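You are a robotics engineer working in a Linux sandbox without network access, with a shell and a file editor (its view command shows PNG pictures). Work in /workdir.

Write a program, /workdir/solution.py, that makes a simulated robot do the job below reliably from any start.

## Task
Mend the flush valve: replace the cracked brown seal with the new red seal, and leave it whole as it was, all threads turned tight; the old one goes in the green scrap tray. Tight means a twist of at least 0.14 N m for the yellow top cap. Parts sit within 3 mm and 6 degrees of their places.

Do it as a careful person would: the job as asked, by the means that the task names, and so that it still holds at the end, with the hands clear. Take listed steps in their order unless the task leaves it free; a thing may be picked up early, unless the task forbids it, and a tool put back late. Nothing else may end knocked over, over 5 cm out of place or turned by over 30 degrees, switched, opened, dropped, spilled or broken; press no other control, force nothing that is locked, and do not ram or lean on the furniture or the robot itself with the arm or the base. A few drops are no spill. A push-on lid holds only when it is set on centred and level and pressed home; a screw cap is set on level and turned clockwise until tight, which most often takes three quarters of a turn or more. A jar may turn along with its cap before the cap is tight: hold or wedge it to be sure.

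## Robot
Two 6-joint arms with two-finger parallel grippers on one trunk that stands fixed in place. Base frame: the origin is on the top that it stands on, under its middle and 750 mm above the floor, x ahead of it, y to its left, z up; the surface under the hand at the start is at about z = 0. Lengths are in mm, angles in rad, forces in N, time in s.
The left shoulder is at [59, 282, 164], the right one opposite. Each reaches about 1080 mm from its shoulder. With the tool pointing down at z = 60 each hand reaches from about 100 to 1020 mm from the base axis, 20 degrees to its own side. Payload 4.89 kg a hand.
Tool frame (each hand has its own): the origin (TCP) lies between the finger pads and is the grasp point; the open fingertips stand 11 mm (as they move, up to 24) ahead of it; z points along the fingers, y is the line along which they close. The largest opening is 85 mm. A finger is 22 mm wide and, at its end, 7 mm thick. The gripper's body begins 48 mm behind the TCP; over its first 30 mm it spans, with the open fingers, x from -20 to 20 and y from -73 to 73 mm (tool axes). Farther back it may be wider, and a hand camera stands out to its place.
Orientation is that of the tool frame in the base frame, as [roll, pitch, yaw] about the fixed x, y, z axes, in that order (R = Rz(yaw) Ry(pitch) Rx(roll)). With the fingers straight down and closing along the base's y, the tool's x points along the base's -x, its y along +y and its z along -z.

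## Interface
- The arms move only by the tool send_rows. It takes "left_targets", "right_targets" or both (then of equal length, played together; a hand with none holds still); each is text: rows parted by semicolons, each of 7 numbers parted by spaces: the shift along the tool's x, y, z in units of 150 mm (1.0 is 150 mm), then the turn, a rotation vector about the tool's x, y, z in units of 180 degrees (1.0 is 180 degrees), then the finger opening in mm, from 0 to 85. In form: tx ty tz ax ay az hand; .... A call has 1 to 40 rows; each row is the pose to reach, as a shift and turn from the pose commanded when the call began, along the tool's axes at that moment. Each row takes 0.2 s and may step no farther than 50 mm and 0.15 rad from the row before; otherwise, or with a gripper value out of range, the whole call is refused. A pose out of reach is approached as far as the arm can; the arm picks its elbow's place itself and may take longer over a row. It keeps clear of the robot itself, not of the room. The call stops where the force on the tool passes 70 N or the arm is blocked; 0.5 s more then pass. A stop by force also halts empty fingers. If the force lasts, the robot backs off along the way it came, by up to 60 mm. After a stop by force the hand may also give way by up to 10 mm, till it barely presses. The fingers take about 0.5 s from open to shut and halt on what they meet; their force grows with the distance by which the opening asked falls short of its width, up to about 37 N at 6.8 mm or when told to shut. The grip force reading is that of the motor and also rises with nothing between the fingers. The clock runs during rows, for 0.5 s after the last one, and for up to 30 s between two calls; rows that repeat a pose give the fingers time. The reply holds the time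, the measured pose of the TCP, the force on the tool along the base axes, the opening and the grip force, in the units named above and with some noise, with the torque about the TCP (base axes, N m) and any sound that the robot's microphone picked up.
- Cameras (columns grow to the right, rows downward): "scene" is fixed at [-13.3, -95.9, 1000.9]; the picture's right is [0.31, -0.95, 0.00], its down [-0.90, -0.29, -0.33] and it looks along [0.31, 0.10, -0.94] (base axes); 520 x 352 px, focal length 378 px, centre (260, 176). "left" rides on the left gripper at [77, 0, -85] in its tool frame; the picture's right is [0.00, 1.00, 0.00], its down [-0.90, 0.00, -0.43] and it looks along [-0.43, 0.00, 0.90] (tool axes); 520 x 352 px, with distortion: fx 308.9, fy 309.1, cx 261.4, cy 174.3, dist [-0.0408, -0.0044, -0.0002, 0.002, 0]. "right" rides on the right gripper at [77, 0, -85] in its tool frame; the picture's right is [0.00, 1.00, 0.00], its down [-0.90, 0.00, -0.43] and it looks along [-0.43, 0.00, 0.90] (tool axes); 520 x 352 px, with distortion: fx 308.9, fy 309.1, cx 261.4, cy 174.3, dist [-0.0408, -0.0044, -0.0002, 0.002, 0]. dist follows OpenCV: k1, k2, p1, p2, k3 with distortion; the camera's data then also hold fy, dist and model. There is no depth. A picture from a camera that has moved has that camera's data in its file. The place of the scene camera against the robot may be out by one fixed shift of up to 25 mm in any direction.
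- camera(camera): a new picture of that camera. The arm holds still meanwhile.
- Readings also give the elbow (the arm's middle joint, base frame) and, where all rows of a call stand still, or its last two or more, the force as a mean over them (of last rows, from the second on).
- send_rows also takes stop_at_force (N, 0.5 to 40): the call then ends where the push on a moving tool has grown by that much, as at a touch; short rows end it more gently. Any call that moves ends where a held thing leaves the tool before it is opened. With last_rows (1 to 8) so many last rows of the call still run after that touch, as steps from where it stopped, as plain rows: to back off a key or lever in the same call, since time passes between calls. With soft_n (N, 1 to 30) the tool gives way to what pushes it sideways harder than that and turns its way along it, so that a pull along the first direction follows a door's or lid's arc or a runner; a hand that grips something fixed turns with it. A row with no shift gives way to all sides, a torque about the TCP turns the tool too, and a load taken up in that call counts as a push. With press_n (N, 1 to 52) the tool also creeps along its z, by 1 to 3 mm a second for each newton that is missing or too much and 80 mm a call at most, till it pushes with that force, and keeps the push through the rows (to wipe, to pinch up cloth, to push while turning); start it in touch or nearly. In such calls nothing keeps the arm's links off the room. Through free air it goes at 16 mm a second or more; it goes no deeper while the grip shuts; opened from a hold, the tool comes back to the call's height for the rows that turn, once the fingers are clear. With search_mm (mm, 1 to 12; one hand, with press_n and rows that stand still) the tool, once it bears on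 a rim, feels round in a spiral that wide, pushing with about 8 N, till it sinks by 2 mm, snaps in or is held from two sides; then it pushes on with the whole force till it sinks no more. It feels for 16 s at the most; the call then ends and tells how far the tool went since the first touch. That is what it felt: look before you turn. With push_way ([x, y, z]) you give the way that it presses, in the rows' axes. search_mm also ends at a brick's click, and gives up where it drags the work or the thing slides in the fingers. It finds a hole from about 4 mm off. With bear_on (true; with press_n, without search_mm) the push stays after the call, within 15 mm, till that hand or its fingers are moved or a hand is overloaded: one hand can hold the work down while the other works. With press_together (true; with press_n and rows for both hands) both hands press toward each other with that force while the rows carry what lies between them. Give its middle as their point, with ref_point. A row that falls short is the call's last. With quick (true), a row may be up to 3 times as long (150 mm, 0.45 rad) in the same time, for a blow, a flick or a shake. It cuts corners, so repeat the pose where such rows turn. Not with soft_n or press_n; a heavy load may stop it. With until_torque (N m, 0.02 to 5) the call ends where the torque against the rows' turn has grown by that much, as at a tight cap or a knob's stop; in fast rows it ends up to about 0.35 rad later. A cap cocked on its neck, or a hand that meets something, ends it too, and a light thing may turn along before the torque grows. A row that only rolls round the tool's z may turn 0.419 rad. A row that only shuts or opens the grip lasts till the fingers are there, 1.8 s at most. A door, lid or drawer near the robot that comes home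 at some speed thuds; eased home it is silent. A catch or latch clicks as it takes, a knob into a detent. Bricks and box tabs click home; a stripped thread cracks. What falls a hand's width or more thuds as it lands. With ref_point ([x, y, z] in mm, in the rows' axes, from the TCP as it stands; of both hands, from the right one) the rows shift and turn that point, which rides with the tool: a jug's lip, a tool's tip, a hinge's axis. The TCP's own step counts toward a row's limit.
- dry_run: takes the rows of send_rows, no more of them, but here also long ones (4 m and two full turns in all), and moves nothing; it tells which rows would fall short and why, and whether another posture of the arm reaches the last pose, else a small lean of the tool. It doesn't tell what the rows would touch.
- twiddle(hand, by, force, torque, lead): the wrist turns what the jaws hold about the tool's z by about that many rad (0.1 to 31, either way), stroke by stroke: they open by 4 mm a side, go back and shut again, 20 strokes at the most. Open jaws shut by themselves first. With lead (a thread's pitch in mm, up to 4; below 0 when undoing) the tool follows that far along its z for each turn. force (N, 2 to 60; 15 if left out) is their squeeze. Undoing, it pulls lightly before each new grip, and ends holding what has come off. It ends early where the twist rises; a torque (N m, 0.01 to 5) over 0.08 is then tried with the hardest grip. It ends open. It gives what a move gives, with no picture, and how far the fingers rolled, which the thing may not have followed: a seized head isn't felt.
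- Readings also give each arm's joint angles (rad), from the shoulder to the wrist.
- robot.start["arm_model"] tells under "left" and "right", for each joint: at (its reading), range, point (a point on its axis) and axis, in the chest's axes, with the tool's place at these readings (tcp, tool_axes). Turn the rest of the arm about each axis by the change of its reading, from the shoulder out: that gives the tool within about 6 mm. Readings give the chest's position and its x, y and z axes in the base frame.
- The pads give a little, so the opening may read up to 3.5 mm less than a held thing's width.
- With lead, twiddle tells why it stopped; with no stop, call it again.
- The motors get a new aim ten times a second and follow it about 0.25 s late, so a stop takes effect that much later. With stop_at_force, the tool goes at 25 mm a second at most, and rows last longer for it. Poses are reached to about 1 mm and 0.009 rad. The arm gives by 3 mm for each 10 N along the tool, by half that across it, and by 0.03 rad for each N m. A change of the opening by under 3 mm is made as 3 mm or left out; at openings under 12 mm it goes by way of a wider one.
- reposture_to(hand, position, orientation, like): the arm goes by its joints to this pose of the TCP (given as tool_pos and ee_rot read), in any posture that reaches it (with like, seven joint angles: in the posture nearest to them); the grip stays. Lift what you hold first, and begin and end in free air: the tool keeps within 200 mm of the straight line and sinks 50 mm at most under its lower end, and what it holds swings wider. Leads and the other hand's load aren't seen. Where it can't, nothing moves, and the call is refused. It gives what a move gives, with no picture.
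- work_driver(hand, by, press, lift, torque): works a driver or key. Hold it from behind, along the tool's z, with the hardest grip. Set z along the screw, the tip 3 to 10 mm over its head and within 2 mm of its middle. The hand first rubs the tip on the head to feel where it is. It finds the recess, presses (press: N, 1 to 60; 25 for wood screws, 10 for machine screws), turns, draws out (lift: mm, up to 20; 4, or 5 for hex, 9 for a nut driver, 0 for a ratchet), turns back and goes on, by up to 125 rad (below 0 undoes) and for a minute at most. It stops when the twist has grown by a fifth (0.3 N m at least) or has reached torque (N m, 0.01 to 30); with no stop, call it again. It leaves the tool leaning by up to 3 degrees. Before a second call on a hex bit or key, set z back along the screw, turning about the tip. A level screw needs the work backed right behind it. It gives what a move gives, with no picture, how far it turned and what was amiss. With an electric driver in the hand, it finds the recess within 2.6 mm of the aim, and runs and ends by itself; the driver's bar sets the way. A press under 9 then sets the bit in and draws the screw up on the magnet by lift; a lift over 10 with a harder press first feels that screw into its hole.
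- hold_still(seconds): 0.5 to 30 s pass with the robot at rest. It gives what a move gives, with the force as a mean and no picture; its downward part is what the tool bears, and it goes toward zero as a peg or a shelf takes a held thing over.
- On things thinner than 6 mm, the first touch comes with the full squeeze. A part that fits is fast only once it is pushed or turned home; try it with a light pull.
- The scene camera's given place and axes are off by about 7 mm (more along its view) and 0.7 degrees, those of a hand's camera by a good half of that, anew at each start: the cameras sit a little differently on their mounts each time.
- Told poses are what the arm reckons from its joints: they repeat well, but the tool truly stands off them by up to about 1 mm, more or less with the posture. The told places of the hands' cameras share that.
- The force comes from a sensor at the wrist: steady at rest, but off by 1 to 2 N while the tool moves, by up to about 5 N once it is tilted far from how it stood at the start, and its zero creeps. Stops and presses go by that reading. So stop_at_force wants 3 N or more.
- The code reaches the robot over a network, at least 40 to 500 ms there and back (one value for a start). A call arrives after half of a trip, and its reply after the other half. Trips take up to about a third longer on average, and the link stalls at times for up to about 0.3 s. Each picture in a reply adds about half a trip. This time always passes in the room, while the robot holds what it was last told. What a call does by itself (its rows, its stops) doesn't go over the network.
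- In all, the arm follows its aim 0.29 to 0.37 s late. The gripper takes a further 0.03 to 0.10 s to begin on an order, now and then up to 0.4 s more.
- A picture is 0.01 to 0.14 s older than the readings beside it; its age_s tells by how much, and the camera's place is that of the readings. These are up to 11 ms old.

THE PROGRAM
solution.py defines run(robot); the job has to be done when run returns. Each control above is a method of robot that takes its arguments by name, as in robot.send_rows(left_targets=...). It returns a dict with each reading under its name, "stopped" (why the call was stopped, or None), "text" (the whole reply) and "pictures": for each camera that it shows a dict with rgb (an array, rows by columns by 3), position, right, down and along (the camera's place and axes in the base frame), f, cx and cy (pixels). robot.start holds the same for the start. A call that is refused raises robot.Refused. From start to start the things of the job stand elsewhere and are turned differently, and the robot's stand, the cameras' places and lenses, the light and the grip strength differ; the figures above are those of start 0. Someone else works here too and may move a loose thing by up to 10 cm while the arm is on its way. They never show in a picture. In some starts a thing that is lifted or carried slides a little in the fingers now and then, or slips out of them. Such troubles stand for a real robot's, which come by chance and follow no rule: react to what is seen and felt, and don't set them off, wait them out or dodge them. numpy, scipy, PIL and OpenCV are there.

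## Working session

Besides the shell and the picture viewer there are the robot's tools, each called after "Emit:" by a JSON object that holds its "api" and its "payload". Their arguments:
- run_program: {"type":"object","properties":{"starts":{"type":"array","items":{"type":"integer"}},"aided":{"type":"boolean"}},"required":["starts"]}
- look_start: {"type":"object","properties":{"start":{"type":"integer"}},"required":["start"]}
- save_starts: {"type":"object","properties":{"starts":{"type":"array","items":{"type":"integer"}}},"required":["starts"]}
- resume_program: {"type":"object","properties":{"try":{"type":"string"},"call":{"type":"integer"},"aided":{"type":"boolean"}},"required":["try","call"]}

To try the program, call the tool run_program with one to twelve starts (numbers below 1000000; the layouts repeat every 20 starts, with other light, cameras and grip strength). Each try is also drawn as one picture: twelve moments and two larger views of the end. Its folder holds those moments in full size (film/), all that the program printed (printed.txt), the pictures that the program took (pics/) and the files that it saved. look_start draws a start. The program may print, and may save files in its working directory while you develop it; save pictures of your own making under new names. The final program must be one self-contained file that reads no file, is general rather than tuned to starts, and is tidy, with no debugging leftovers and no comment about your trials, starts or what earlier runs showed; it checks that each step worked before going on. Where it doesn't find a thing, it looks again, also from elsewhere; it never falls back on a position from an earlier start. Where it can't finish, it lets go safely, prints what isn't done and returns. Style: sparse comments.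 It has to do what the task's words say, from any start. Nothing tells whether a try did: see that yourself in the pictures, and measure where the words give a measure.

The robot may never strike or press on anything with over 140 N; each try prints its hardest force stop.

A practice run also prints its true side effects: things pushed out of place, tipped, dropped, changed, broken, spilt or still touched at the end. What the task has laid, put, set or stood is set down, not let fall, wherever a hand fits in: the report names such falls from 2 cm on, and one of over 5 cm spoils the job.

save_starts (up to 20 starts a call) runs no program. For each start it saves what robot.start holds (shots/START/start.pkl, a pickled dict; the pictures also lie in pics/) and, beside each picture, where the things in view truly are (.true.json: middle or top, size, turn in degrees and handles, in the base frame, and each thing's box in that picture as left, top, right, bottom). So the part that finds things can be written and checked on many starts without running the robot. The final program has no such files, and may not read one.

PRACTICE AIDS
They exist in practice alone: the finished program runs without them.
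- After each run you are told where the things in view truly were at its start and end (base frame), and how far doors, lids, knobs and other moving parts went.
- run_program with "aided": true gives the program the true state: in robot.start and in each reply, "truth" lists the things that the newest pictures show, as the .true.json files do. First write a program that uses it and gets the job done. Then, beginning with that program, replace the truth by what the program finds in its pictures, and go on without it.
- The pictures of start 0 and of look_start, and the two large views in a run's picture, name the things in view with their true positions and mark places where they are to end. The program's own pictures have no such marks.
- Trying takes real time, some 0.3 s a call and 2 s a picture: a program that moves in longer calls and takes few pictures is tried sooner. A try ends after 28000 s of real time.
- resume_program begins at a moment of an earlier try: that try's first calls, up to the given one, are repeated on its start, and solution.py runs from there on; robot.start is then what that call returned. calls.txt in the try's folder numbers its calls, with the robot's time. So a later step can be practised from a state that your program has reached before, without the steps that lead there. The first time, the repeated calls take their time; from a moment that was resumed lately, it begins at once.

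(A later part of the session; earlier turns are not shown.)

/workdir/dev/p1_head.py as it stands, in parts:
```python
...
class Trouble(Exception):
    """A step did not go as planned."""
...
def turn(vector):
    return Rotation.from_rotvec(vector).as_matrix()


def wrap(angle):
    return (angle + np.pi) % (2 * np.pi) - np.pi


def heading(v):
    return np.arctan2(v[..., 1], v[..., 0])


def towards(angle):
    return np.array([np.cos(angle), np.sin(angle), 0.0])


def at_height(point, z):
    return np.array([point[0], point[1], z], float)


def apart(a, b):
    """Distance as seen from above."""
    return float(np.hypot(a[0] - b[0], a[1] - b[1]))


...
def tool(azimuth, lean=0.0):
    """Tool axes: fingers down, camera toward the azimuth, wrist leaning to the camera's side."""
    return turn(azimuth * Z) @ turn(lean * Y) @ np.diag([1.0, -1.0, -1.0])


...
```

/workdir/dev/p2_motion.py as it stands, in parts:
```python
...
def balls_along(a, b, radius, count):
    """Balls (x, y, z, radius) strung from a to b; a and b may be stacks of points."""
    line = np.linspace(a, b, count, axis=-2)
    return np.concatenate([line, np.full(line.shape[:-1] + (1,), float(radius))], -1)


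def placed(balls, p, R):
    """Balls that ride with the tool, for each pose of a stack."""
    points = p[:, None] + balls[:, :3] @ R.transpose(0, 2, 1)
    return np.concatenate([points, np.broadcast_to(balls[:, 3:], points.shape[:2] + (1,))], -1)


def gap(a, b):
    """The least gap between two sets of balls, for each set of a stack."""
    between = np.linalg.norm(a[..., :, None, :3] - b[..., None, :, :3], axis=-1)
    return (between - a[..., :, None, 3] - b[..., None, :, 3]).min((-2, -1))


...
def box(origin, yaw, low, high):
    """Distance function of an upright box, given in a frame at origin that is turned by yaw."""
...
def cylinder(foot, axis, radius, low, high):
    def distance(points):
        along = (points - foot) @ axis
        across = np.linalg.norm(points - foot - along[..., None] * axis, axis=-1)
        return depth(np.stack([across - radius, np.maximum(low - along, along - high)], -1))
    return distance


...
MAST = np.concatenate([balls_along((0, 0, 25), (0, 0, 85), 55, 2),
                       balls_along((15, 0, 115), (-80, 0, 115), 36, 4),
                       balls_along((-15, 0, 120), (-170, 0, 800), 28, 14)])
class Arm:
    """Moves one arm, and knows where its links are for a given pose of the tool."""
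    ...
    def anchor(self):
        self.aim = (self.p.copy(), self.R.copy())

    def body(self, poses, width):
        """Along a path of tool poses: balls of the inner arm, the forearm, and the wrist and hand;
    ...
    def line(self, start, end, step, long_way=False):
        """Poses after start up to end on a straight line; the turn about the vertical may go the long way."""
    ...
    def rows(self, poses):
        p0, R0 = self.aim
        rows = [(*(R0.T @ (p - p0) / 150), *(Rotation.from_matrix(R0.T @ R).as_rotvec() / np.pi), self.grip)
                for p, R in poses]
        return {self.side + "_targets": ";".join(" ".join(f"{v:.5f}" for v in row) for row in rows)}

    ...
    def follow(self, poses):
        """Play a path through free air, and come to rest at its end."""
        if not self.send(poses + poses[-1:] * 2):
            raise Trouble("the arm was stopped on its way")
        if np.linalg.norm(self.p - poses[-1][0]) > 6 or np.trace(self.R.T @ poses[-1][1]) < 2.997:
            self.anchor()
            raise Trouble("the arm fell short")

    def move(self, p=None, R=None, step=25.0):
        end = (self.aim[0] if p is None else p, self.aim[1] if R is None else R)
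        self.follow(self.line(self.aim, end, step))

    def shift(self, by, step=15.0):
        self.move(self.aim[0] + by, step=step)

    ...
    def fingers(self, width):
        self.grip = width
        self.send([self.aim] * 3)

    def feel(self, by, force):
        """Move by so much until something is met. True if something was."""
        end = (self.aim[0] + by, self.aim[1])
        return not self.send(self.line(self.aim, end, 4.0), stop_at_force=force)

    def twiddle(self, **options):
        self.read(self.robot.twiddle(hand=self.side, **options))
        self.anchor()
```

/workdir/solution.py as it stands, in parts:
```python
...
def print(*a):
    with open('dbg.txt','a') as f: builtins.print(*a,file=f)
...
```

View /workdir/v/a.png

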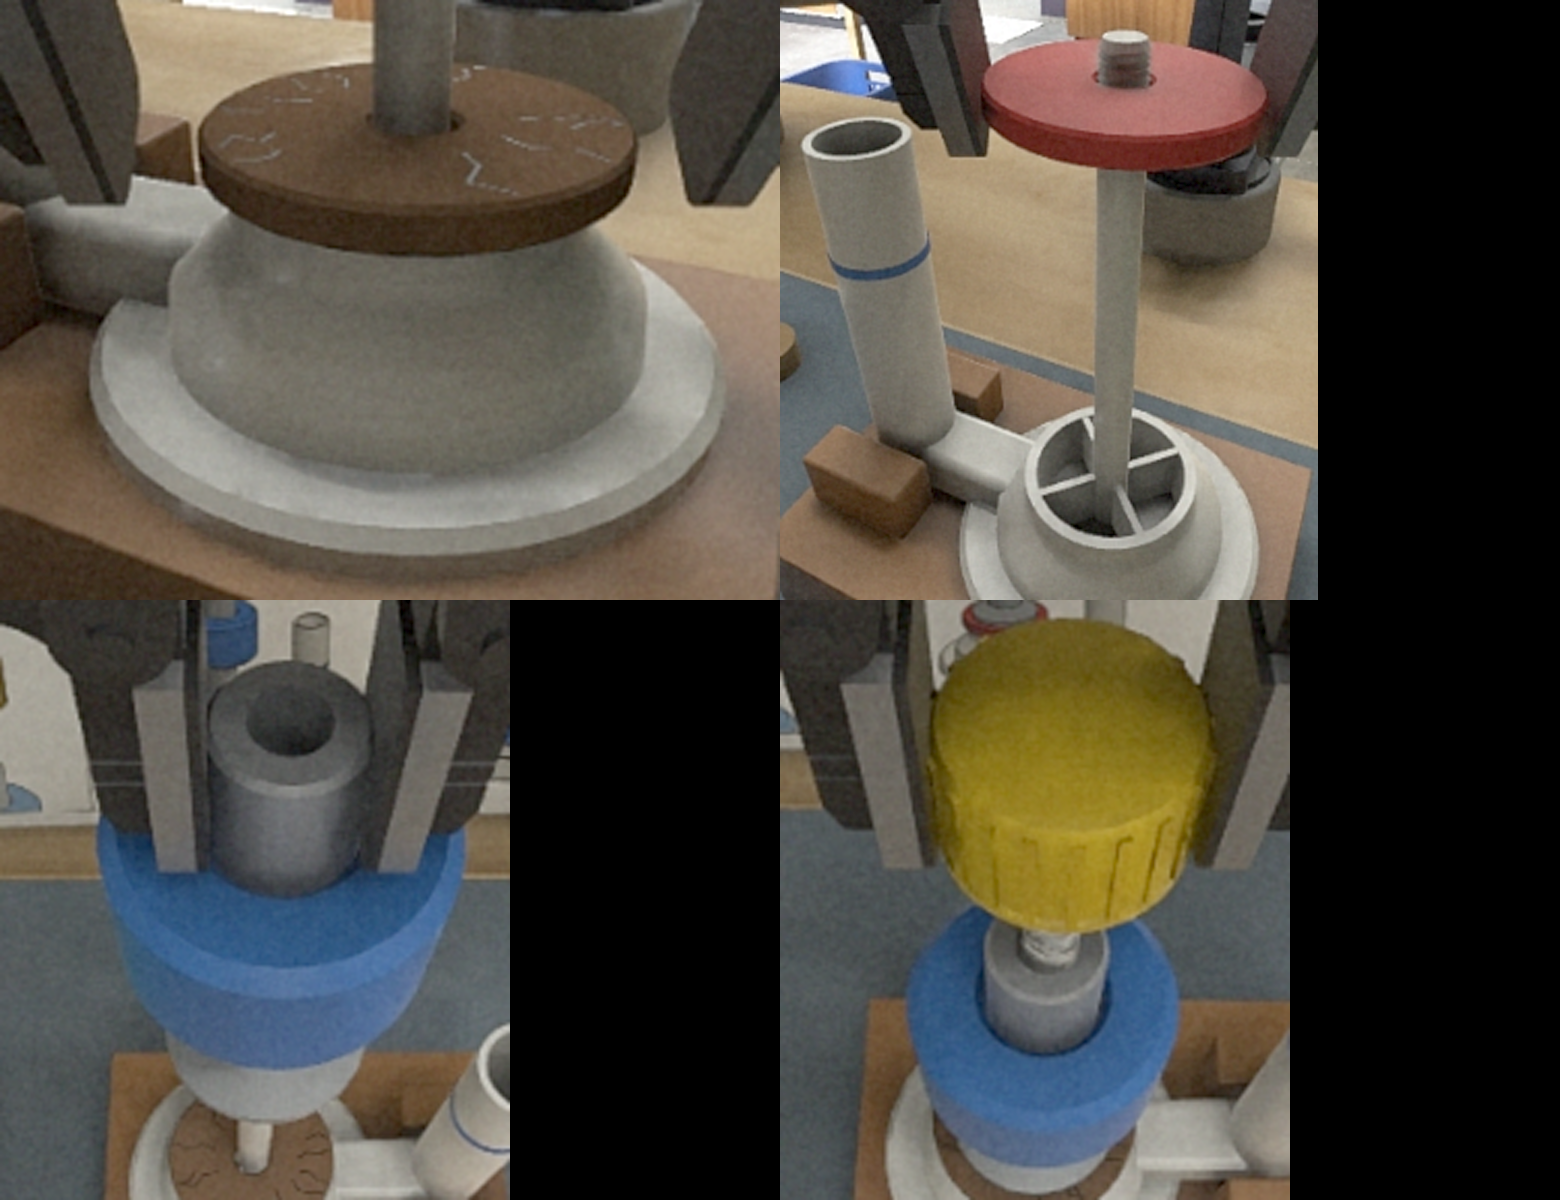

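```bash
cd /workdir/dev; cat > p3_room.py <<'EOF'


class Room:
    """What stands in the working arm's way, and paths around it."""

    MARGIN = 22.0

    def __init__(self, arm, idle):
        self.arm = arm
        self.robot_parts = np.concatenate([MAST] + [balls[0] for balls in idle.body([idle.aim], 85)[:3]])
        self.solids = {"table": lambda points: points[..., 2]}
        self.load = np.zeros((0, 4))

    def furnish(self, valve, yaw):
        """Add the bench and the valve's body; the overflow pipe stands on the -y side of their frame."""
        axes = turn(yaw * Z)
        origin = at_height(valve, 0)
        leaflet_foot, leaflet_face = origin + axes @ (172, 0, 0), axes @ (-0.81, 0, 0.59)
        behind = box(origin, yaw, (172, -320, 0), (500, 300, 268))
        self.solids.update(
            board=box(origin, yaw, (-95, -260, 0), (155, 240, BOARD)),
            block=box(origin, yaw, (-49, -101, 0), (49, 51, 44)),
            guides=box(origin, yaw, (-34, -92, 0), (34, -52, 62)),
            flange=cylinder(origin, Z, 45, 0, 48),
            dome=cylinder(origin, Z, 32, 0, 58),
            rod=cylinder(origin, Z, 6, 0, ROD_TOP),
            pipe=cylinder(origin + axes @ (0, -70, 0), Z, 14, 0, 178),
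            leaflet=lambda points: np.maximum((points - leaflet_foot) @ leaflet_face, behind(points)),
            wall=box(origin, yaw, (400, -2000, 0), (900, 2000, 2000)),
            shelf=box(origin, yaw, (110, -2000, 598), (900, 2000, 800)))

    def gaps(self, poses, width, ignore=(), load=None):
        """For each obstacle, the room left to it at each pose."""
        inner, middle, outer, spare = self.arm.body(poses, width)
        p, R = (np.array(column) for column in zip(*poses))
        held = placed(self.load if load is None else load, p, R)
        moving = np.concatenate([middle, outer, held], 1)
        gaps = [spare, gap(inner, moving[:, middle.shape[1]:]),
                gap(np.concatenate([inner, moving], 1), self.robot_parts)]
        gaps += [(solid(moving[..., :3]) - moving[..., 3]).min(-1)
                 for name, solid in self.solids.items() if name not in ignore]
        return np.array(gaps)

    def crowding(self, gaps):
        return float((np.maximum(self.MARGIN - gaps.min(-1), 0) ** 2).sum())

    def best(self, options, width, ignore=(), load=None):
        """The roomiest of the options, each (cost, poses); None if none has room."""
        ranked = []
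        for cost, poses in options:
            gaps = self.gaps(poses, width, ignore, load)
            if gaps.min() > 0:
                ranked.append((cost + self.crowding(gaps), poses))
        return min(ranked, key=lambda option: option[0])[1] if ranked else None

    def travel(self, p, R, ignore=()):
        """Go to a pose by the shortest way that has room: straight, or up, across and down."""
        arm, goal = self.arm, (p, R)
        p0, R0 = arm.aim
        routes = [[goal]]
        for height in sorted({max(p0[2], p[2])} | {h for h in range(65, 306, 30) if h > min(p0[2], p[2])}):
            up, over = at_height(p0, max(p0[2], height)), at_height(p, max(p[2], height))
            routes.append([(up, R0), (over, R), goal])
            for side in (90 * X, -70 * X):
                routes.append([(up, R0), (at_height((p0 + p) / 2 + side, height), R0), (over, R), goal])
        width = max(arm.width, arm.grip)
        needed = np.minimum(self.gaps([arm.aim], width, ignore), self.gaps([goal], width, ignore))[:, 0]
        needed = np.minimum(needed - 1.5, 6)
        ranked = []
        for long_way in (False, True):
            for route in routes:
                path = [arm.aim]
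                for stop in route:
                    turning = stop[1] is R and path[-1][1] is not R
                    if turning or np.linalg.norm(stop[0] - path[-1][0]) > 0.5:
                        path += arm.line(path[-1], stop, 25.0, long_way and turning)[:-1] + [stop] * 2
                gaps = self.gaps(path, width, ignore)
                if (gaps.min(-1) >= needed).all():
                    length = np.linalg.norm(np.diff([point for point, _ in path], axis=0), axis=1).sum()
                    ranked.append((length + self.crowding(gaps) / 2, path))
            if ranked:
                break
        for _, path in sorted(ranked, key=lambda option: option[0])[:5]:
            sample = path[::-1][::len(path) // 40 + 1][::-1]
            if "fall short" not in arm.robot.dry_run(**arm.rows(sample))["text"]:
                return arm.follow(path)
        raise Trouble("there is no clear way for the arm")
EOF
cat > spy.py <<'EOF'


import pickle as _pickle
class Spy:
    def __init__(s, robot):
        s.r = robot; s.log = []; s.tag = ''
        s.start = robot.start; s.Refused = robot.Refused
        s.log.append(dict(call='start', tag='', rep=robot.start))
    def __getattr__(s, name):
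        def call(**kw):
            rep = getattr(s.r, name)(**kw)
            s.log.append(dict(call=name, tag=s.tag, kw={k: v for k, v in kw.items() if 'targets' not in k}, rep=rep))
            if name != 'dry_run' and rep.get('stopped') and 'as was asked' not in rep['stopped']: dbg('   STOP', rep['time_s'], rep['stopped'][:110])
            if name == 'dry_run' and 'fall short' in rep['text']: dbg('   DRY', rep['text'][:200])
            return rep
        return call
    def save(s):
        _pickle.dump(s.log, open('log.pkl', 'wb'))
def dbg(*a):
    with open('dbg.txt', 'a') as f: print(*[np.round(x, 2) if isinstance(x, (np.ndarray, float)) else x for x in a], file=f)
EOF
cat > e5.py <<'EOF'

BOARD, ROD_TOP = 8.0, 192.0
CAP, TUBE, FLOAT, OLD, NEW, BODY, TRAY = 'yellow top cap', 'grey lift tube', 'blue float', 'cracked brown seal', 'new red seal', 'flush valve body', 'green scrap tray'
def run(robot):
    robot = Spy(robot)
    try: job(robot)
    except Trouble as e:
        dbg('TROUBLE', e, robot.tag, A.p)
        robot.hold_still(seconds=3)
        try:
            A.grip = 85; A.anchor(); A.move(at_height(A.p, max(A.p[2], 250))); robot.camera(camera='left')
        except Trouble: pass
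        robot.camera(camera='scene')
    finally: robot.save()
def job(robot):
    global A
    A, I = Arm(robot, 'left'), Arm(robot, 'right')
    def look(tag, name=None, held=False):
        robot.tag = tag
        for cam in ('left', 'scene', 'right'):
            rep = robot.camera(camera=cam)
            if name is None: return
            t = [x for x in rep['truth'] if x['name'] == name]
            if t:
                c = np.array(t[0]['centre'])
                if held: dbg(tag, name, 'in hand', (A.R.T @ (c - A.p)).round(), 'tilt', t[0]['tilt'], 'w', A.width, 'yaw', round(np.degrees(wrap(np.radians(t[0]['yaw']) - heading(A.R[:, 1])))))
                return c
        raise Trouble('unseen ' + name)
    V = np.array([x for x in robot.start['truth'] if x['name'] == CAP][0]['centre']); V[2] = 0
    D = tool(np.pi)
    for a in (A, I): a.move(np.array([min(a.p[0], 340), a.p[1], a.p[2]]))
    I.move(np.array([340, -340, I.p[2]])); I.move(at_height(I.p, 272))
    A.move(at_height(A.p, 272))
    room = Room(A, I); room.furnish(V, 0)
    room.solids['stack'] = cylinder(V, Z, 28, 0, 201)
    room.solids['tray'] = box(V, 0, (-75, 110, 0), (45, 220, 34))
    room.travel(V + 260 * Z, D); look('above')
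    for az in (90, 270):
        room.travel(V + 255 * Z, tool(np.radians(az))); look(f'above{az}')
    room.travel(V + 240 * Z, D)
    A.grip = 60; A.move(V + 203 * Z); look('atcap')
    for i in range(4):
        A.twiddle(by=-25, force=30, lead=-3)
        if A.width < 38: break
    A.grip = 0; look('capoff', CAP, 1)
    A.shift(20 * Z); A.move(R=D); look('capup', CAP, 1)
    P = V + [115, -30, 0]
    room.load = np.array([[0, 0, 12, 20.]])
    room.travel(P + 50 * Z, D); look('caplow', CAP, 1)
    A.feel(-25 * Z, 5); A.fingers(60); A.shift(60 * Z); room.load = np.zeros((0, 4)); look('capset')
    room.solids['stack'] = cylinder(V, Z, 28, 0, 178)
    room.travel(V + 240 * Z, D); c = look('nocap', TUBE); c[2] = 0
    A.grip = 40; A.move(c + 185 * Z); A.fingers(0); look('griptube', TUBE, 1); del room.solids['stack']
    A.shift(118 * Z); look('tubeup', TUBE, 1)
    B = V + [115, -100, 0]; tl = np.r_[balls_along((0, 0, 42), (0, 0, 42), 28, 1), balls_along((-18, 0, 103), (18, 0, 103), 4, 5), balls_along((0, -18, 103), (0, 18, 103), 4, 5)]
    room.load = tl
    room.travel(B + 130 * Z, D); look('tubelow', TUBE, 1)
    A.feel(-25 * Z, 5); A.fingers(60); A.shift(60 * Z); room.load = np.zeros((0, 4)); look('tubeset')
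    room.solids['tube'] = cylinder(B, Z, 27, 0, 108)
    lean = np.radians(32)
    def slant(c, lift, ignore=(), load=None):
        opts = []
        for az in np.radians(np.arange(0, 360, 10)):
            R = tool(az, lean); p = c - 13 * R[:, 2]
            opts.append((0, [(p, R), (p + 40 * Z + 30 * towards(az), R), (p + lift * Z, R)]))
        o = room.best(opts, 70, ignore, load); dbg('az', np.degrees(heading(o[0][1][:, 0])))
        return o
    A.grip = 70
    room.travel(V + 240 * Z, D); c = look('rod', OLD)
    o = slant(c, 125, ['dome']); room.travel(*o[1]); look('preold'); A.move(*o[0]); A.fingers(0); look('gripold', OLD, 1)
    A.shift(128 * Z); look('oldup', OLD, 1)
    sl = np.array([[*(o[0][1].T @ (20 * towards(a)) + [0, 0, 13]), 6] for a in np.arange(8) * np.pi / 4]); room.load = sl
    t = look('x', TRAY)
    o = slant(at_height(t, 45), 0); room.travel(*o[0]); look('oldlow', OLD, 1); t2 = look('x', TRAY); dbg('tray', t - V, t2 - V)
    A.feel(-35 * Z, 5); A.fingers(70); A.shift(70 * Z); room.load = np.zeros((0, 4)); look('intray')
    room.travel(V + [-10, -170, 220], D); c = look('newfar', NEW); dbg('new', c - V)
    o = slant(c, 40); room.travel(*o[1]); c2 = look('prenew', NEW); dbg('new', c2 - V)
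    if apart(c, c2) > 2: o = slant(c2, 40); room.travel(*o[1])
    A.move(*o[0]); A.fingers(0); look('gripnew', NEW, 1); A.shift(40 * Z); look('newup', NEW, 1); room.load = sl
    o = slant(V + 75 * Z, 135, ['dome'], np.zeros((0, 4))); room.travel(*o[2]); c = look('newover', NEW, 1); b = look('x', BODY) + [0, 19, 0]
    A.shift(at_height(b - c, 0))
    for i in range(3):
        A.feel(-(A.p[2] - 78) * Z, 6)
        if A.p[2] < 92: break
    else: raise Trouble('seal stuck')
    look('seated', NEW, 1); A.fingers(70); room.load = np.zeros((0, 4)); A.move(*o[1]); look('afterseal'); A.grip = 60
    room.travel(B + 200 * Z, D); c = look('tubefar', TUBE); dbg('tube', c - B)
    room.travel(c + 100 * Z, D); c2 = look('pretube', TUBE); dbg('tube', c2 - B)
    A.move(c2 + 100 * Z); A.move(c2 + 57 * Z); A.fingers(0); look('griptube2', TUBE, 1); del room.solids['tube']; A.shift(30 * Z); look('tubeup2', TUBE, 1); room.load = tl
    room.travel(at_height(b, 304), D); c = look('tubeover', TUBE, 1); A.shift(at_height(b - c, 0))
    for i in range(3):
        A.feel(-(A.p[2] - 175) * Z, 6)
        if A.p[2] < 195: break
    else: raise Trouble('tube stuck')
    look('tubeon', TUBE, 1); A.fingers(60); room.load = np.zeros((0, 4)); A.move(V + 240 * Z); look('aftertube'); room.solids['stack'] = cylinder(V, Z, 28, 0, 178)
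    room.travel(P + 160 * Z, D); c = look('capfar', CAP); dbg('cap', c - P)
    room.travel(c + 70 * Z, D); c2 = look('precap', CAP); dbg('cap', c2 - P)
    A.move(c2 + 70 * Z); A.move(c2 + 14 * Z); A.fingers(0); look('gripcap2', CAP, 1); A.shift(30 * Z); look('capup2', CAP, 1); room.load = np.array([[0, 0, 12, 20.]])
    room.travel(at_height(b, 232), D); c = look('capover', CAP, 1); A.shift(at_height(b - c, 0))
    A.feel(-30 * Z, 5); look('capon', CAP, 1)
    for i in range(3):
        A.twiddle(by=25, force=30, lead=3, torque=.25)
        if A.stopped: break
    A.grip = 60; A.move(V + 250 * Z); look('end'); dbg('DONE')
EOF
cat p1_head.py p2_motion.py p3_room.py spy.py e5.py > ../solution.py
```

```text
(no output)
```

Emit:
{"api": "run_program", "payload": {"starts": [19,2], "aided": true}}

```text
start 19: the program ran to its end; ended at 25 s after 20 calls; force stops 0; side effects: none; picture: runs/008_start19/film.png
truly, at the start (base frame, mm): new red seal middle [125.0, -145.0, 25.0], turned -90.0 degrees; grey lift tube middle [155.0, 45.0, 128.0], turned -90.0 degrees; blue float middle [155.0, 45.0, 141.0], turned -90.0 degrees; yellow top cap middle [155.0, 45.0, 190.0], turned -90.0 degrees; cracked brown seal middle [155.0, 45.0, 75.0], turned -90.0 degrees; valve scrap top [140.0, 210.0, 12.0], turned -90.0 degrees; flush valve leaflet middle [431.0, -14.0, 133.0], turned -89.0 degrees; pale blue wash basin middle [430.0, -537.0, 50.0], turned -90.0 degrees; small orange t-shirt middle [429.0, -546.0, 36.0], its own corners (two of the hem, then the upper outer ends) [[515.0, -532.0, 6.0], [437.0, -550.0, 5.0], [381.0, -447.0, 5.0], [486.0, -620.0, 5.0]], the middle of its top edge [339.0, -518.0, 6.0], 21% lying open
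truly, at the end (base frame, mm): new red seal middle [125.0, -145.0, 25.0], turned -90.0 degrees; grey lift tube middle [155.0, 45.0, 128.0], turned -90.0 degrees; blue float middle [155.0, 45.0, 141.0], turned -90.0 degrees; yellow top cap middle [155.0, 45.0, 190.0], turned -90.0 degrees; cracked brown seal middle [155.0, 45.0, 75.0], turned -90.0 degrees; valve scrap top [140.0, 210.0, 12.0], turned -90.0 degrees; flush valve body middle [155.0, 26.0, 103.0], turned -90.0 degrees; valve repair board middle [185.0, 35.0, 31.0], turned -90.0 degrees; green scrap tray middle [140.0, 210.0, 21.0], turned -90.0 degrees; small orange t-shirt middle [429.0, -546.0, 36.0], its own corners (two of the hem, then the upper outer ends) [[515.0, -532.0, 6.0], [437.0, -550.0, 5.0], [381.0, -447.0, 5.0], [486.0, -620.0, 5.0]], the middle of its top edge [339.0, -518.0, 6.0], 21% lying open; flush valve leaflet middle [431.0, -14.0, 133.0], turned -89.0 degrees; pale blue wash basin middle [430.0, -537.0, 50.0], turned -90.0 degrees

start 2: the program ran to its end; ended at 29 s after 20 calls; force stops 0; side effects: none; picture: runs/008_start2/film.png
truly, at the start (base frame, mm): new red seal middle [225.0, 5.0, 25.0], turned -90.0 degrees; grey lift tube middle [255.0, 195.0, 128.0], turned -90.0 degrees; blue float middle [255.0, 195.0, 141.0], turned -90.0 degrees; yellow top cap middle [255.0, 195.0, 190.0], turned -90.0 degrees; cracked brown seal middle [255.0, 195.0, 75.0], turned -90.0 degrees; valve scrap top [240.0, 360.0, 12.0], turned -90.0 degrees; small orange t-shirt middle [529.0, -396.0, 36.0], its own corners (two of the hem, then the upper outer ends) [[615.0, -382.0, 6.0], [537.0, -400.0, 5.0], [481.0, -297.0, 5.0], [586.0, -470.0, 5.0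]], the middle of its top edge [439.0, -368.0, 6.0], 21% lying open; pale blue wash basin middle [530.0, -387.0, 50.0], turned -90.0 degrees; flush valve body middle [255.0, 176.0, 103.0], turned -90.0 degrees; green scrap tray middle [240.0, 360.0, 21.0], turned -90.0 degrees; valve repair board middle [285.0, 185.0, 31.0], turned -90.0 degrees; flush valve leaflet middle [541.0, 170.0, 133.0], turned -92.0 degrees
truly, at the end (base frame, mm): new red seal middle [225.0, 5.0, 25.0], turned -90.0 degrees; grey lift tube middle [255.0, 195.0, 128.0], turned -90.0 degrees; blue float middle [255.0, 195.0, 141.0], turned -90.0 degrees; yellow top cap middle [255.0, 195.0, 190.0], turned -90.0 degrees; cracked brown seal middle [255.0, 195.0, 75.0], turned -90.0 degrees; valve scrap top [240.0, 360.0, 12.0], turned -90.0 degrees; flush valve body middle [255.0, 176.0, 103.0], turned -90.0 degrees; valve repair board middle [285.0, 185.0, 31.0], turned -90.0 degrees; green scrap tray middle [240.0, 360.0, 21.0], turned -90.0 degrees; small orange t-shirt middle [529.0, -396.0, 36.0], its own corners (two of the hem, then the upper outer ends) [[615.0, -382.0, 6.0], [537.0, -400.0, 5.0], [481.0, -297.0, 5.0], [586.0, -470.0, 5.0]], the middle of its top edge [439.0, -368.0, 6.0], 21% lying open; pale blue wash basin middle [530.0, -387.0, 50.0], turned -90.0 degrees; flush valve leaflet middle [541.0, 170.0, 133.0], turned -92.0 degrees; clothes peg jaw middle [283.0, -716.0, 110.0], turned to -0.0 degrees (shut 0.0, open 18.0); clothes peg middle [294.0, -717.0, 110.0], turned -98.0 degrees; clothes peg middle [257.0, -719.0, 110.0], turned -81.0 degrees; peg tray middle [220.0, -720.0, 118.0], turned -90.0 degrees
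truly, parts that move: clothes peg jaw turns from 0 (shut) to 18 (open) degrees: -0 at the start, -0 to -0 on the way, -0 at the end
```

```bash
cd /workdir; ls; ls runs dev; for d in runs/008_start*; do echo $d; cat $d/dbg.txt; tail -5 $d/calls.txt; cat $d/printed.txt | tail -5; done
```

```text
dev
pics
runs
shots
solution.py
start0
v
dev:
e1.py
e2.py
e3.py
e4.py
e5.py
geo.py
kin0.py
lib0.py
lib1.py
mont.py
p1_head.py
p2_motion.py
p3_room.py
spy.py
t1.py

runs:
002_start0
003_start0
004_start0
005_start0
006_start0
006_start10
006_start13
006_start19
006_start2
006_start7
007_start10
007_start19
007_start2
007_start7
008_start19
008_start2
runs/008_start19
   DRY left hand would fall short: row 24, 25 (row 24: joint 6 at its end (1 is at the shoulder); short by 1.0 mm and 0.681 rad; another posture of the arm reaches the last pose)
   DRY left hand would fall short: row 24, 25 (row 24: joint 6 at its end (1 is at the shoulder); short by 1.0 mm and 0.681 rad; another posture of the arm reaches the last pose)
   DRY left hand would fall short: row 26, 27, 28, 29 (row 26: joint 6 at its end (1 is at the shoulder); short by 1.0 mm and 0.681 rad; another posture of the arm reaches the last pose)
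   DRY left hand would fall short: row 27, 28, 29, 30, 31 (row 27: joint 6 at its end (1 is at the shoulder); short by 1.0 mm and 0.681 rad; another posture of the arm reaches the last pose)
   DRY left hand would fall short: row 28, 29 (row 28: joint 6 at its end (1 is at the shoulder); short by 1.0 mm and 0.681 rad; another posture of the arm reaches the last pose)
TROUBLE there is no clear way for the arm above90 [155.1  45.3 255.1]
16 19.7 s dry_run
17 23.3 s hold_still
18 24.6 s send_rows
19 24.7 s camera
20 24.9 s camera
runs/008_start2
   DRY left hand would fall short: row 24, 25 (row 24: joint 6 at its end (1 is at the shoulder); short by 2.0 mm and 1.257 rad; another posture of the arm reaches the last pose)
   DRY left hand would fall short: row 24, 25 (row 24: joint 6 at its end (1 is at the shoulder); short by 2.0 mm and 1.257 rad; another posture of the arm reaches the last pose)
   DRY left hand would fall short: row 26, 27, 28, 29 (row 26: joint 6 at its end (1 is at the shoulder); short by 2.0 mm and 1.257 rad; another posture of the arm reaches the last pose)
   DRY left hand would fall short: row 27, 28, 29, 30, 31 (row 27: joint 6 at its end (1 is at the shoulder); short by 2.0 mm and 1.257 rad; another posture of the arm reaches the last pose)
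   DRY left hand would fall short: row 28, 29 (row 28: joint 6 at its end (1 is at the shoulder); short by 2.0 mm and 1.257 rad; another posture of the arm reaches the last pose)
TROUBLE there is no clear way for the arm above90 [254.5 194.9 254.9]
16 22.0 s dry_run
17 25.8 s hold_still
18 27.4 s send_rows
19 27.8 s camera
20 28.2 s camera
```

```bash
cd /workdir/dev; cat p1_head.py p2_motion.py
```

```text
"""Mend the flush valve: swap its cracked seal for the new one and screw it together again.

One arm does the work. Lengths are in mm, angles in rad, forces in N. A part's pose is the
middle of its underside (its foot) and its axis.
"""
import itertools
from dataclasses import dataclass, field

import cv2
import numpy as np
from scipy.optimize import least_squares
from scipy.spatial.transform import Rotation

X, Y, Z = np.eye(3)


class Trouble(Exception):
    """A step did not go as planned."""


class Slipped(Trouble):
    """The held part left the fingers."""


def unit(v):
    return v / np.linalg.norm(v, axis=-1, keepdims=True)


def turn(vector):
    return Rotation.from_rotvec(vector).as_matrix()


def wrap(angle):
    return (angle + np.pi) % (2 * np.pi) - np.pi


def heading(v):
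    return np.arctan2(v[..., 1], v[..., 0])


def towards(angle):
    return np.array([np.cos(angle), np.sin(angle), 0.0])


def at_height(point, z):
    return np.array([point[0], point[1], z], float)


def apart(a, b):
    """Distance as seen from above."""
    return float(np.hypot(a[0] - b[0], a[1] - b[1]))


def angle_between(a, b):
    return float(np.arctan2(np.linalg.norm(np.cross(a, b)), a @ b))


def swing(a, b):
    """The least turn that takes direction a to direction b."""
    normal = np.cross(a, b)
    return turn(normal / max(np.linalg.norm(normal), 1e-9) * angle_between(a, b))


def tool(azimuth, lean=0.0):
    """Tool axes: fingers down, camera toward the azimuth, wrist leaning to the camera's side."""
    return turn(azimuth * Z) @ turn(lean * Y) @ np.diag([1.0, -1.0, -1.0])


def fingertip(width):
    """How far the fingertips stand ahead of the TCP at this opening."""
    return 24 - 13 * (width / 85) ** 2.4


# ---------------------------------------------------------------- room and arm

def balls_along(a, b, radius, count):
    """Balls (x, y, z, radius) strung from a to b; a and b may be stacks of points."""
    line = np.linspace(a, b, count, axis=-2)
    return np.concatenate([line, np.full(line.shape[:-1] + (1,), float(radius))], -1)


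def placed(balls, p, R):
    """Balls that ride with the tool, for each pose of a stack."""
    points = p[:, None] + balls[:, :3] @ R.transpose(0, 2, 1)
    return np.concatenate([points, np.broadcast_to(balls[:, 3:], points.shape[:2] + (1,))], -1)


def gap(a, b):
    """The least gap between two sets of balls, for each set of a stack."""
    between = np.linalg.norm(a[..., :, None, :3] - b[..., None, :, :3], axis=-1)
    return (between - a[..., :, None, 3] - b[..., None, :, 3]).min((-2, -1))


def depth(beyond):
    return np.linalg.norm(np.maximum(beyond, 0), axis=-1) + np.minimum(beyond.max(-1), 0)


def box(origin, yaw, low, high):
    """Distance function of an upright box, given in a frame at origin that is turned by yaw."""
    axes = turn(yaw * Z)

    def distance(points):
        local = (points - origin) @ axes
        return depth(np.maximum(low - local, local - high))
    return distance


def cylinder(foot, axis, radius, low, high):
    def distance(points):
        along = (points - foot) @ axis
        across = np.linalg.norm(points - foot - along[..., None] * axis, axis=-1)
        return depth(np.stack([across - radius, np.maximum(low - along, along - high)], -1))
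    return distance


def hand_balls(width):
    """The gripper and its camera in the tool frame."""
    tip = fingertip(width)
    balls = [balls_along((0, -53, -68), (0, 53, -68), 20, 7),
             balls_along((0, 0, -115), (0, 0, -160), 40, 3),
             balls_along((82, 0, -96), (35, 0, -125), 28, 3)]
    for side in (-1, 1):
        for back, radius in ((3.5, 3.5), (10, 4), (18, 5), (27, 6.5), (37, 8)):
            y = side * (width / 2 + radius)
            balls.append(balls_along((radius - 11, y, tip - back), (11 - radius, y, tip - back), radius, 3))
        balls.append(balls_along((0, side * (width / 2 + 11), tip - 50), (0, side * 52, -60), 15, 3))
    return np.concatenate(balls)


MAST = np.concatenate([balls_along((0, 0, 25), (0, 0, 85), 55, 2),
                       balls_along((15, 0, 115), (-80, 0, 115), 36, 4),
                       balls_along((-15, 0, 120), (-170, 0, 800), 28, 14)])


class Arm:
    """Moves one arm, and knows where its links are for a given pose of the tool."""

    UPPER_ARM, FOREARM, WRIST, HAND = 425.0, 392.0, 100.0, 242.0
    UPPER_INSET, FOREARM_INSET, WRIST_INSET = 138.0, 7.0, 134.0

    def __init__(self, robot, side):
        self.robot, self.side = robot, side
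        self.sign = 1 if side == "left" else -1
        model = robot.start["arm_model"][side]
        self.shoulder = np.add(model["point"][0], robot.start["chest position"])
        self.limits = np.array(model["range"])[[1, 3, 4, 6]]
        self.grip = 85.0
        self.read(robot.start)
        self.anchor()

    def read(self, reply):
        self.stopped = reply["stopped"] or ""
        self.p = np.array(reply[self.side + "_tool_pos"])
        self.R = Rotation.from_euler("xyz", reply[self.side + "_ee_rot"]).as_matrix()
        self.force = np.array(reply[self.side + "_contact_force"])
        self.torque = np.array(reply[self.side + "_ft_torque"])
        self.width = reply[self.side + "_width"]

    def anchor(self):
        self.aim = (self.p.copy(), self.R.copy())

    def body(self, poses, width):
        """Along a path of tool poses: balls of the inner arm, the forearm, and the wrist and hand;
        and the room that the joints have left."""
        p, R = (np.array(column) for column in zip(*poses))
        z = R[:, :, 2]
        wrist3 = p - self.HAND * z
        out = wrist3 - self.shoulder
        reach = np.hypot(out[:, 0], out[:, 1])
        pan = heading(out) + self.sign * np.arcsin(np.minimum(self.WRIST_INSET / reach, 1))
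        ahead = np.stack([np.cos(pan), np.sin(pan), 0 * pan], -1)
        inward = self.sign * np.cross(ahead, Z)
        link = self.sign * unit(np.cross(inward, z))
        wrist2 = wrist3 - self.WRIST * link
        wrist1 = wrist2 - (self.WRIST_INSET - self.FOREARM_INSET) * inward
        far, high = ((wrist1 - self.shoulder) * ahead).sum(-1), wrist1[:, 2] - self.shoulder[2]
        a, b = self.UPPER_ARM, self.FOREARM
        bend = np.arccos(np.clip((far ** 2 + high ** 2 - a * a - b * b) / (2 * a * b), -1, 1))
        lift = np.arctan2(far, high) - np.arctan2(b * np.sin(bend), a + b * np.cos(bend))
        pitch = lift + bend + np.arctan2(link[:, 2], (link * ahead).sum(-1))
        x = R[:, :, 0]
        roll = np.unwrap(self.sign * np.arctan2((np.cross(link, x) * z).sum(-1), -(link * x).sum(-1)))
        joints = np.stack([lift, bend, pitch, roll], -1)
        spare = np.minimum(joints - self.limits[:, 0], self.limits[:, 1] - joints).min(-1)
        unsingular = np.minimum(0.93 - np.abs((inward * z).sum(-1)), reach / self.WRIST_INSET - 1.25)

        shoulder = self.shoulder + 0 * p
        elbow = shoulder + a * (np.sin(lift)[:, None] * ahead + np.cos(lift)[:, None] * Z)
        upper, fore = self.UPPER_INSET * inward, self.FOREARM_INSET * inward
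        inner = [balls_along(shoulder - 130 * Z, shoulder, 68, 3),
                 balls_along(shoulder, shoulder + 1.1 * upper, 63, 4),
                 balls_along(shoulder + upper, elbow + upper, 54, 9)]
        middle = [balls_along(elbow + 1.1 * upper, elbow, 61, 4), balls_along(elbow + fore, wrist1, 45, 9)]
        outer = [balls_along(wrist1 - 15 * inward, wrist2, 45, 4),
                 balls_along(wrist2 - 15 * link, wrist3, 44, 4),
                 balls_along(wrist3 - 15 * z, wrist3 + 60 * z, 42, 3),
                 placed(hand_balls(width), p, R)]
        inner, middle, outer = (np.concatenate(balls, 1) for balls in (inner, middle, outer))
        return inner, middle, outer, 200 * np.minimum(spare, unsingular)

    def line(self, start, end, step, long_way=False):
        """Poses after start up to end on a straight line; the turn about the vertical may go the long way."""
        (p0, R0), (p1, R1) = start, end
        spin = wrap(heading(R1[:, 1]) - heading(R0[:, 1]))
        if long_way:
            spin -= np.copysign(2 * np.pi, spin)
        rest = Rotation.from_matrix(R0.T @ turn(-spin * Z) @ R1).as_rotvec()
        count = int(np.ceil(max(1, np.linalg.norm(p1 - p0) / step, (abs(spin) + np.linalg.norm(rest)) / 0.14)))
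        return [(p0 + (p1 - p0) * t, turn(spin * t * Z) @ R0 @ turn(rest * t))
                for t in np.linspace(0, 1, count + 1)[1:]]

    def rows(self, poses):
        p0, R0 = self.aim
        rows = [(*(R0.T @ (p - p0) / 150), *(Rotation.from_matrix(R0.T @ R).as_rotvec() / np.pi), self.grip)
                for p, R in poses]
        return {self.side + "_targets": ";".join(" ".join(f"{v:.5f}" for v in row) for row in rows)}

    def send(self, poses, **options):
        """Play the poses. True if they ran out, False if the call was stopped."""
        for first in range(0, len(poses), 40):
            part = poses[first:first + 40]
            self.read(self.robot.send_rows(**self.rows(part), **options))
            self.aim = part[-1]
            if self.stopped or "press_n" in options:
                self.anchor()
            if "left the tool" in self.stopped:
                raise Slipped("the part slipped out of the fingers")
            if self.stopped:
                return False
        return True

    def follow(self, poses):
        """Play a path through free air, and come to rest at its end."""
        if not self.send(poses + poses[-1:] * 2):
            raise Trouble("the arm was stopped on its way")
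        if np.linalg.norm(self.p - poses[-1][0]) > 6 or np.trace(self.R.T @ poses[-1][1]) < 2.997:
            self.anchor()
            raise Trouble("the arm fell short")

    def move(self, p=None, R=None, step=25.0):
        end = (self.aim[0] if p is None else p, self.aim[1] if R is None else R)
        self.follow(self.line(self.aim, end, step))

    def shift(self, by, step=15.0):
        self.move(self.aim[0] + by, step=step)

    def move_exactly(self, p, R):
        self.move(p, R, step=12.0)
        if np.linalg.norm(self.p - p) > 0.5 or np.trace(self.R.T @ R) < 2.99996:
            self.anchor()
            self.move(p, R)

    def fingers(self, width):
        self.grip = width
        self.send([self.aim] * 3)

    def feel(self, by, force):
        """Move by so much until something is met. True if something was."""
        end = (self.aim[0] + by, self.aim[1])
        return not self.send(self.line(self.aim, end, 4.0), stop_at_force=force)

    def twiddle(self, **options):
        self.read(self.robot.twiddle(hand=self.side, **options))
        self.anchor()
```

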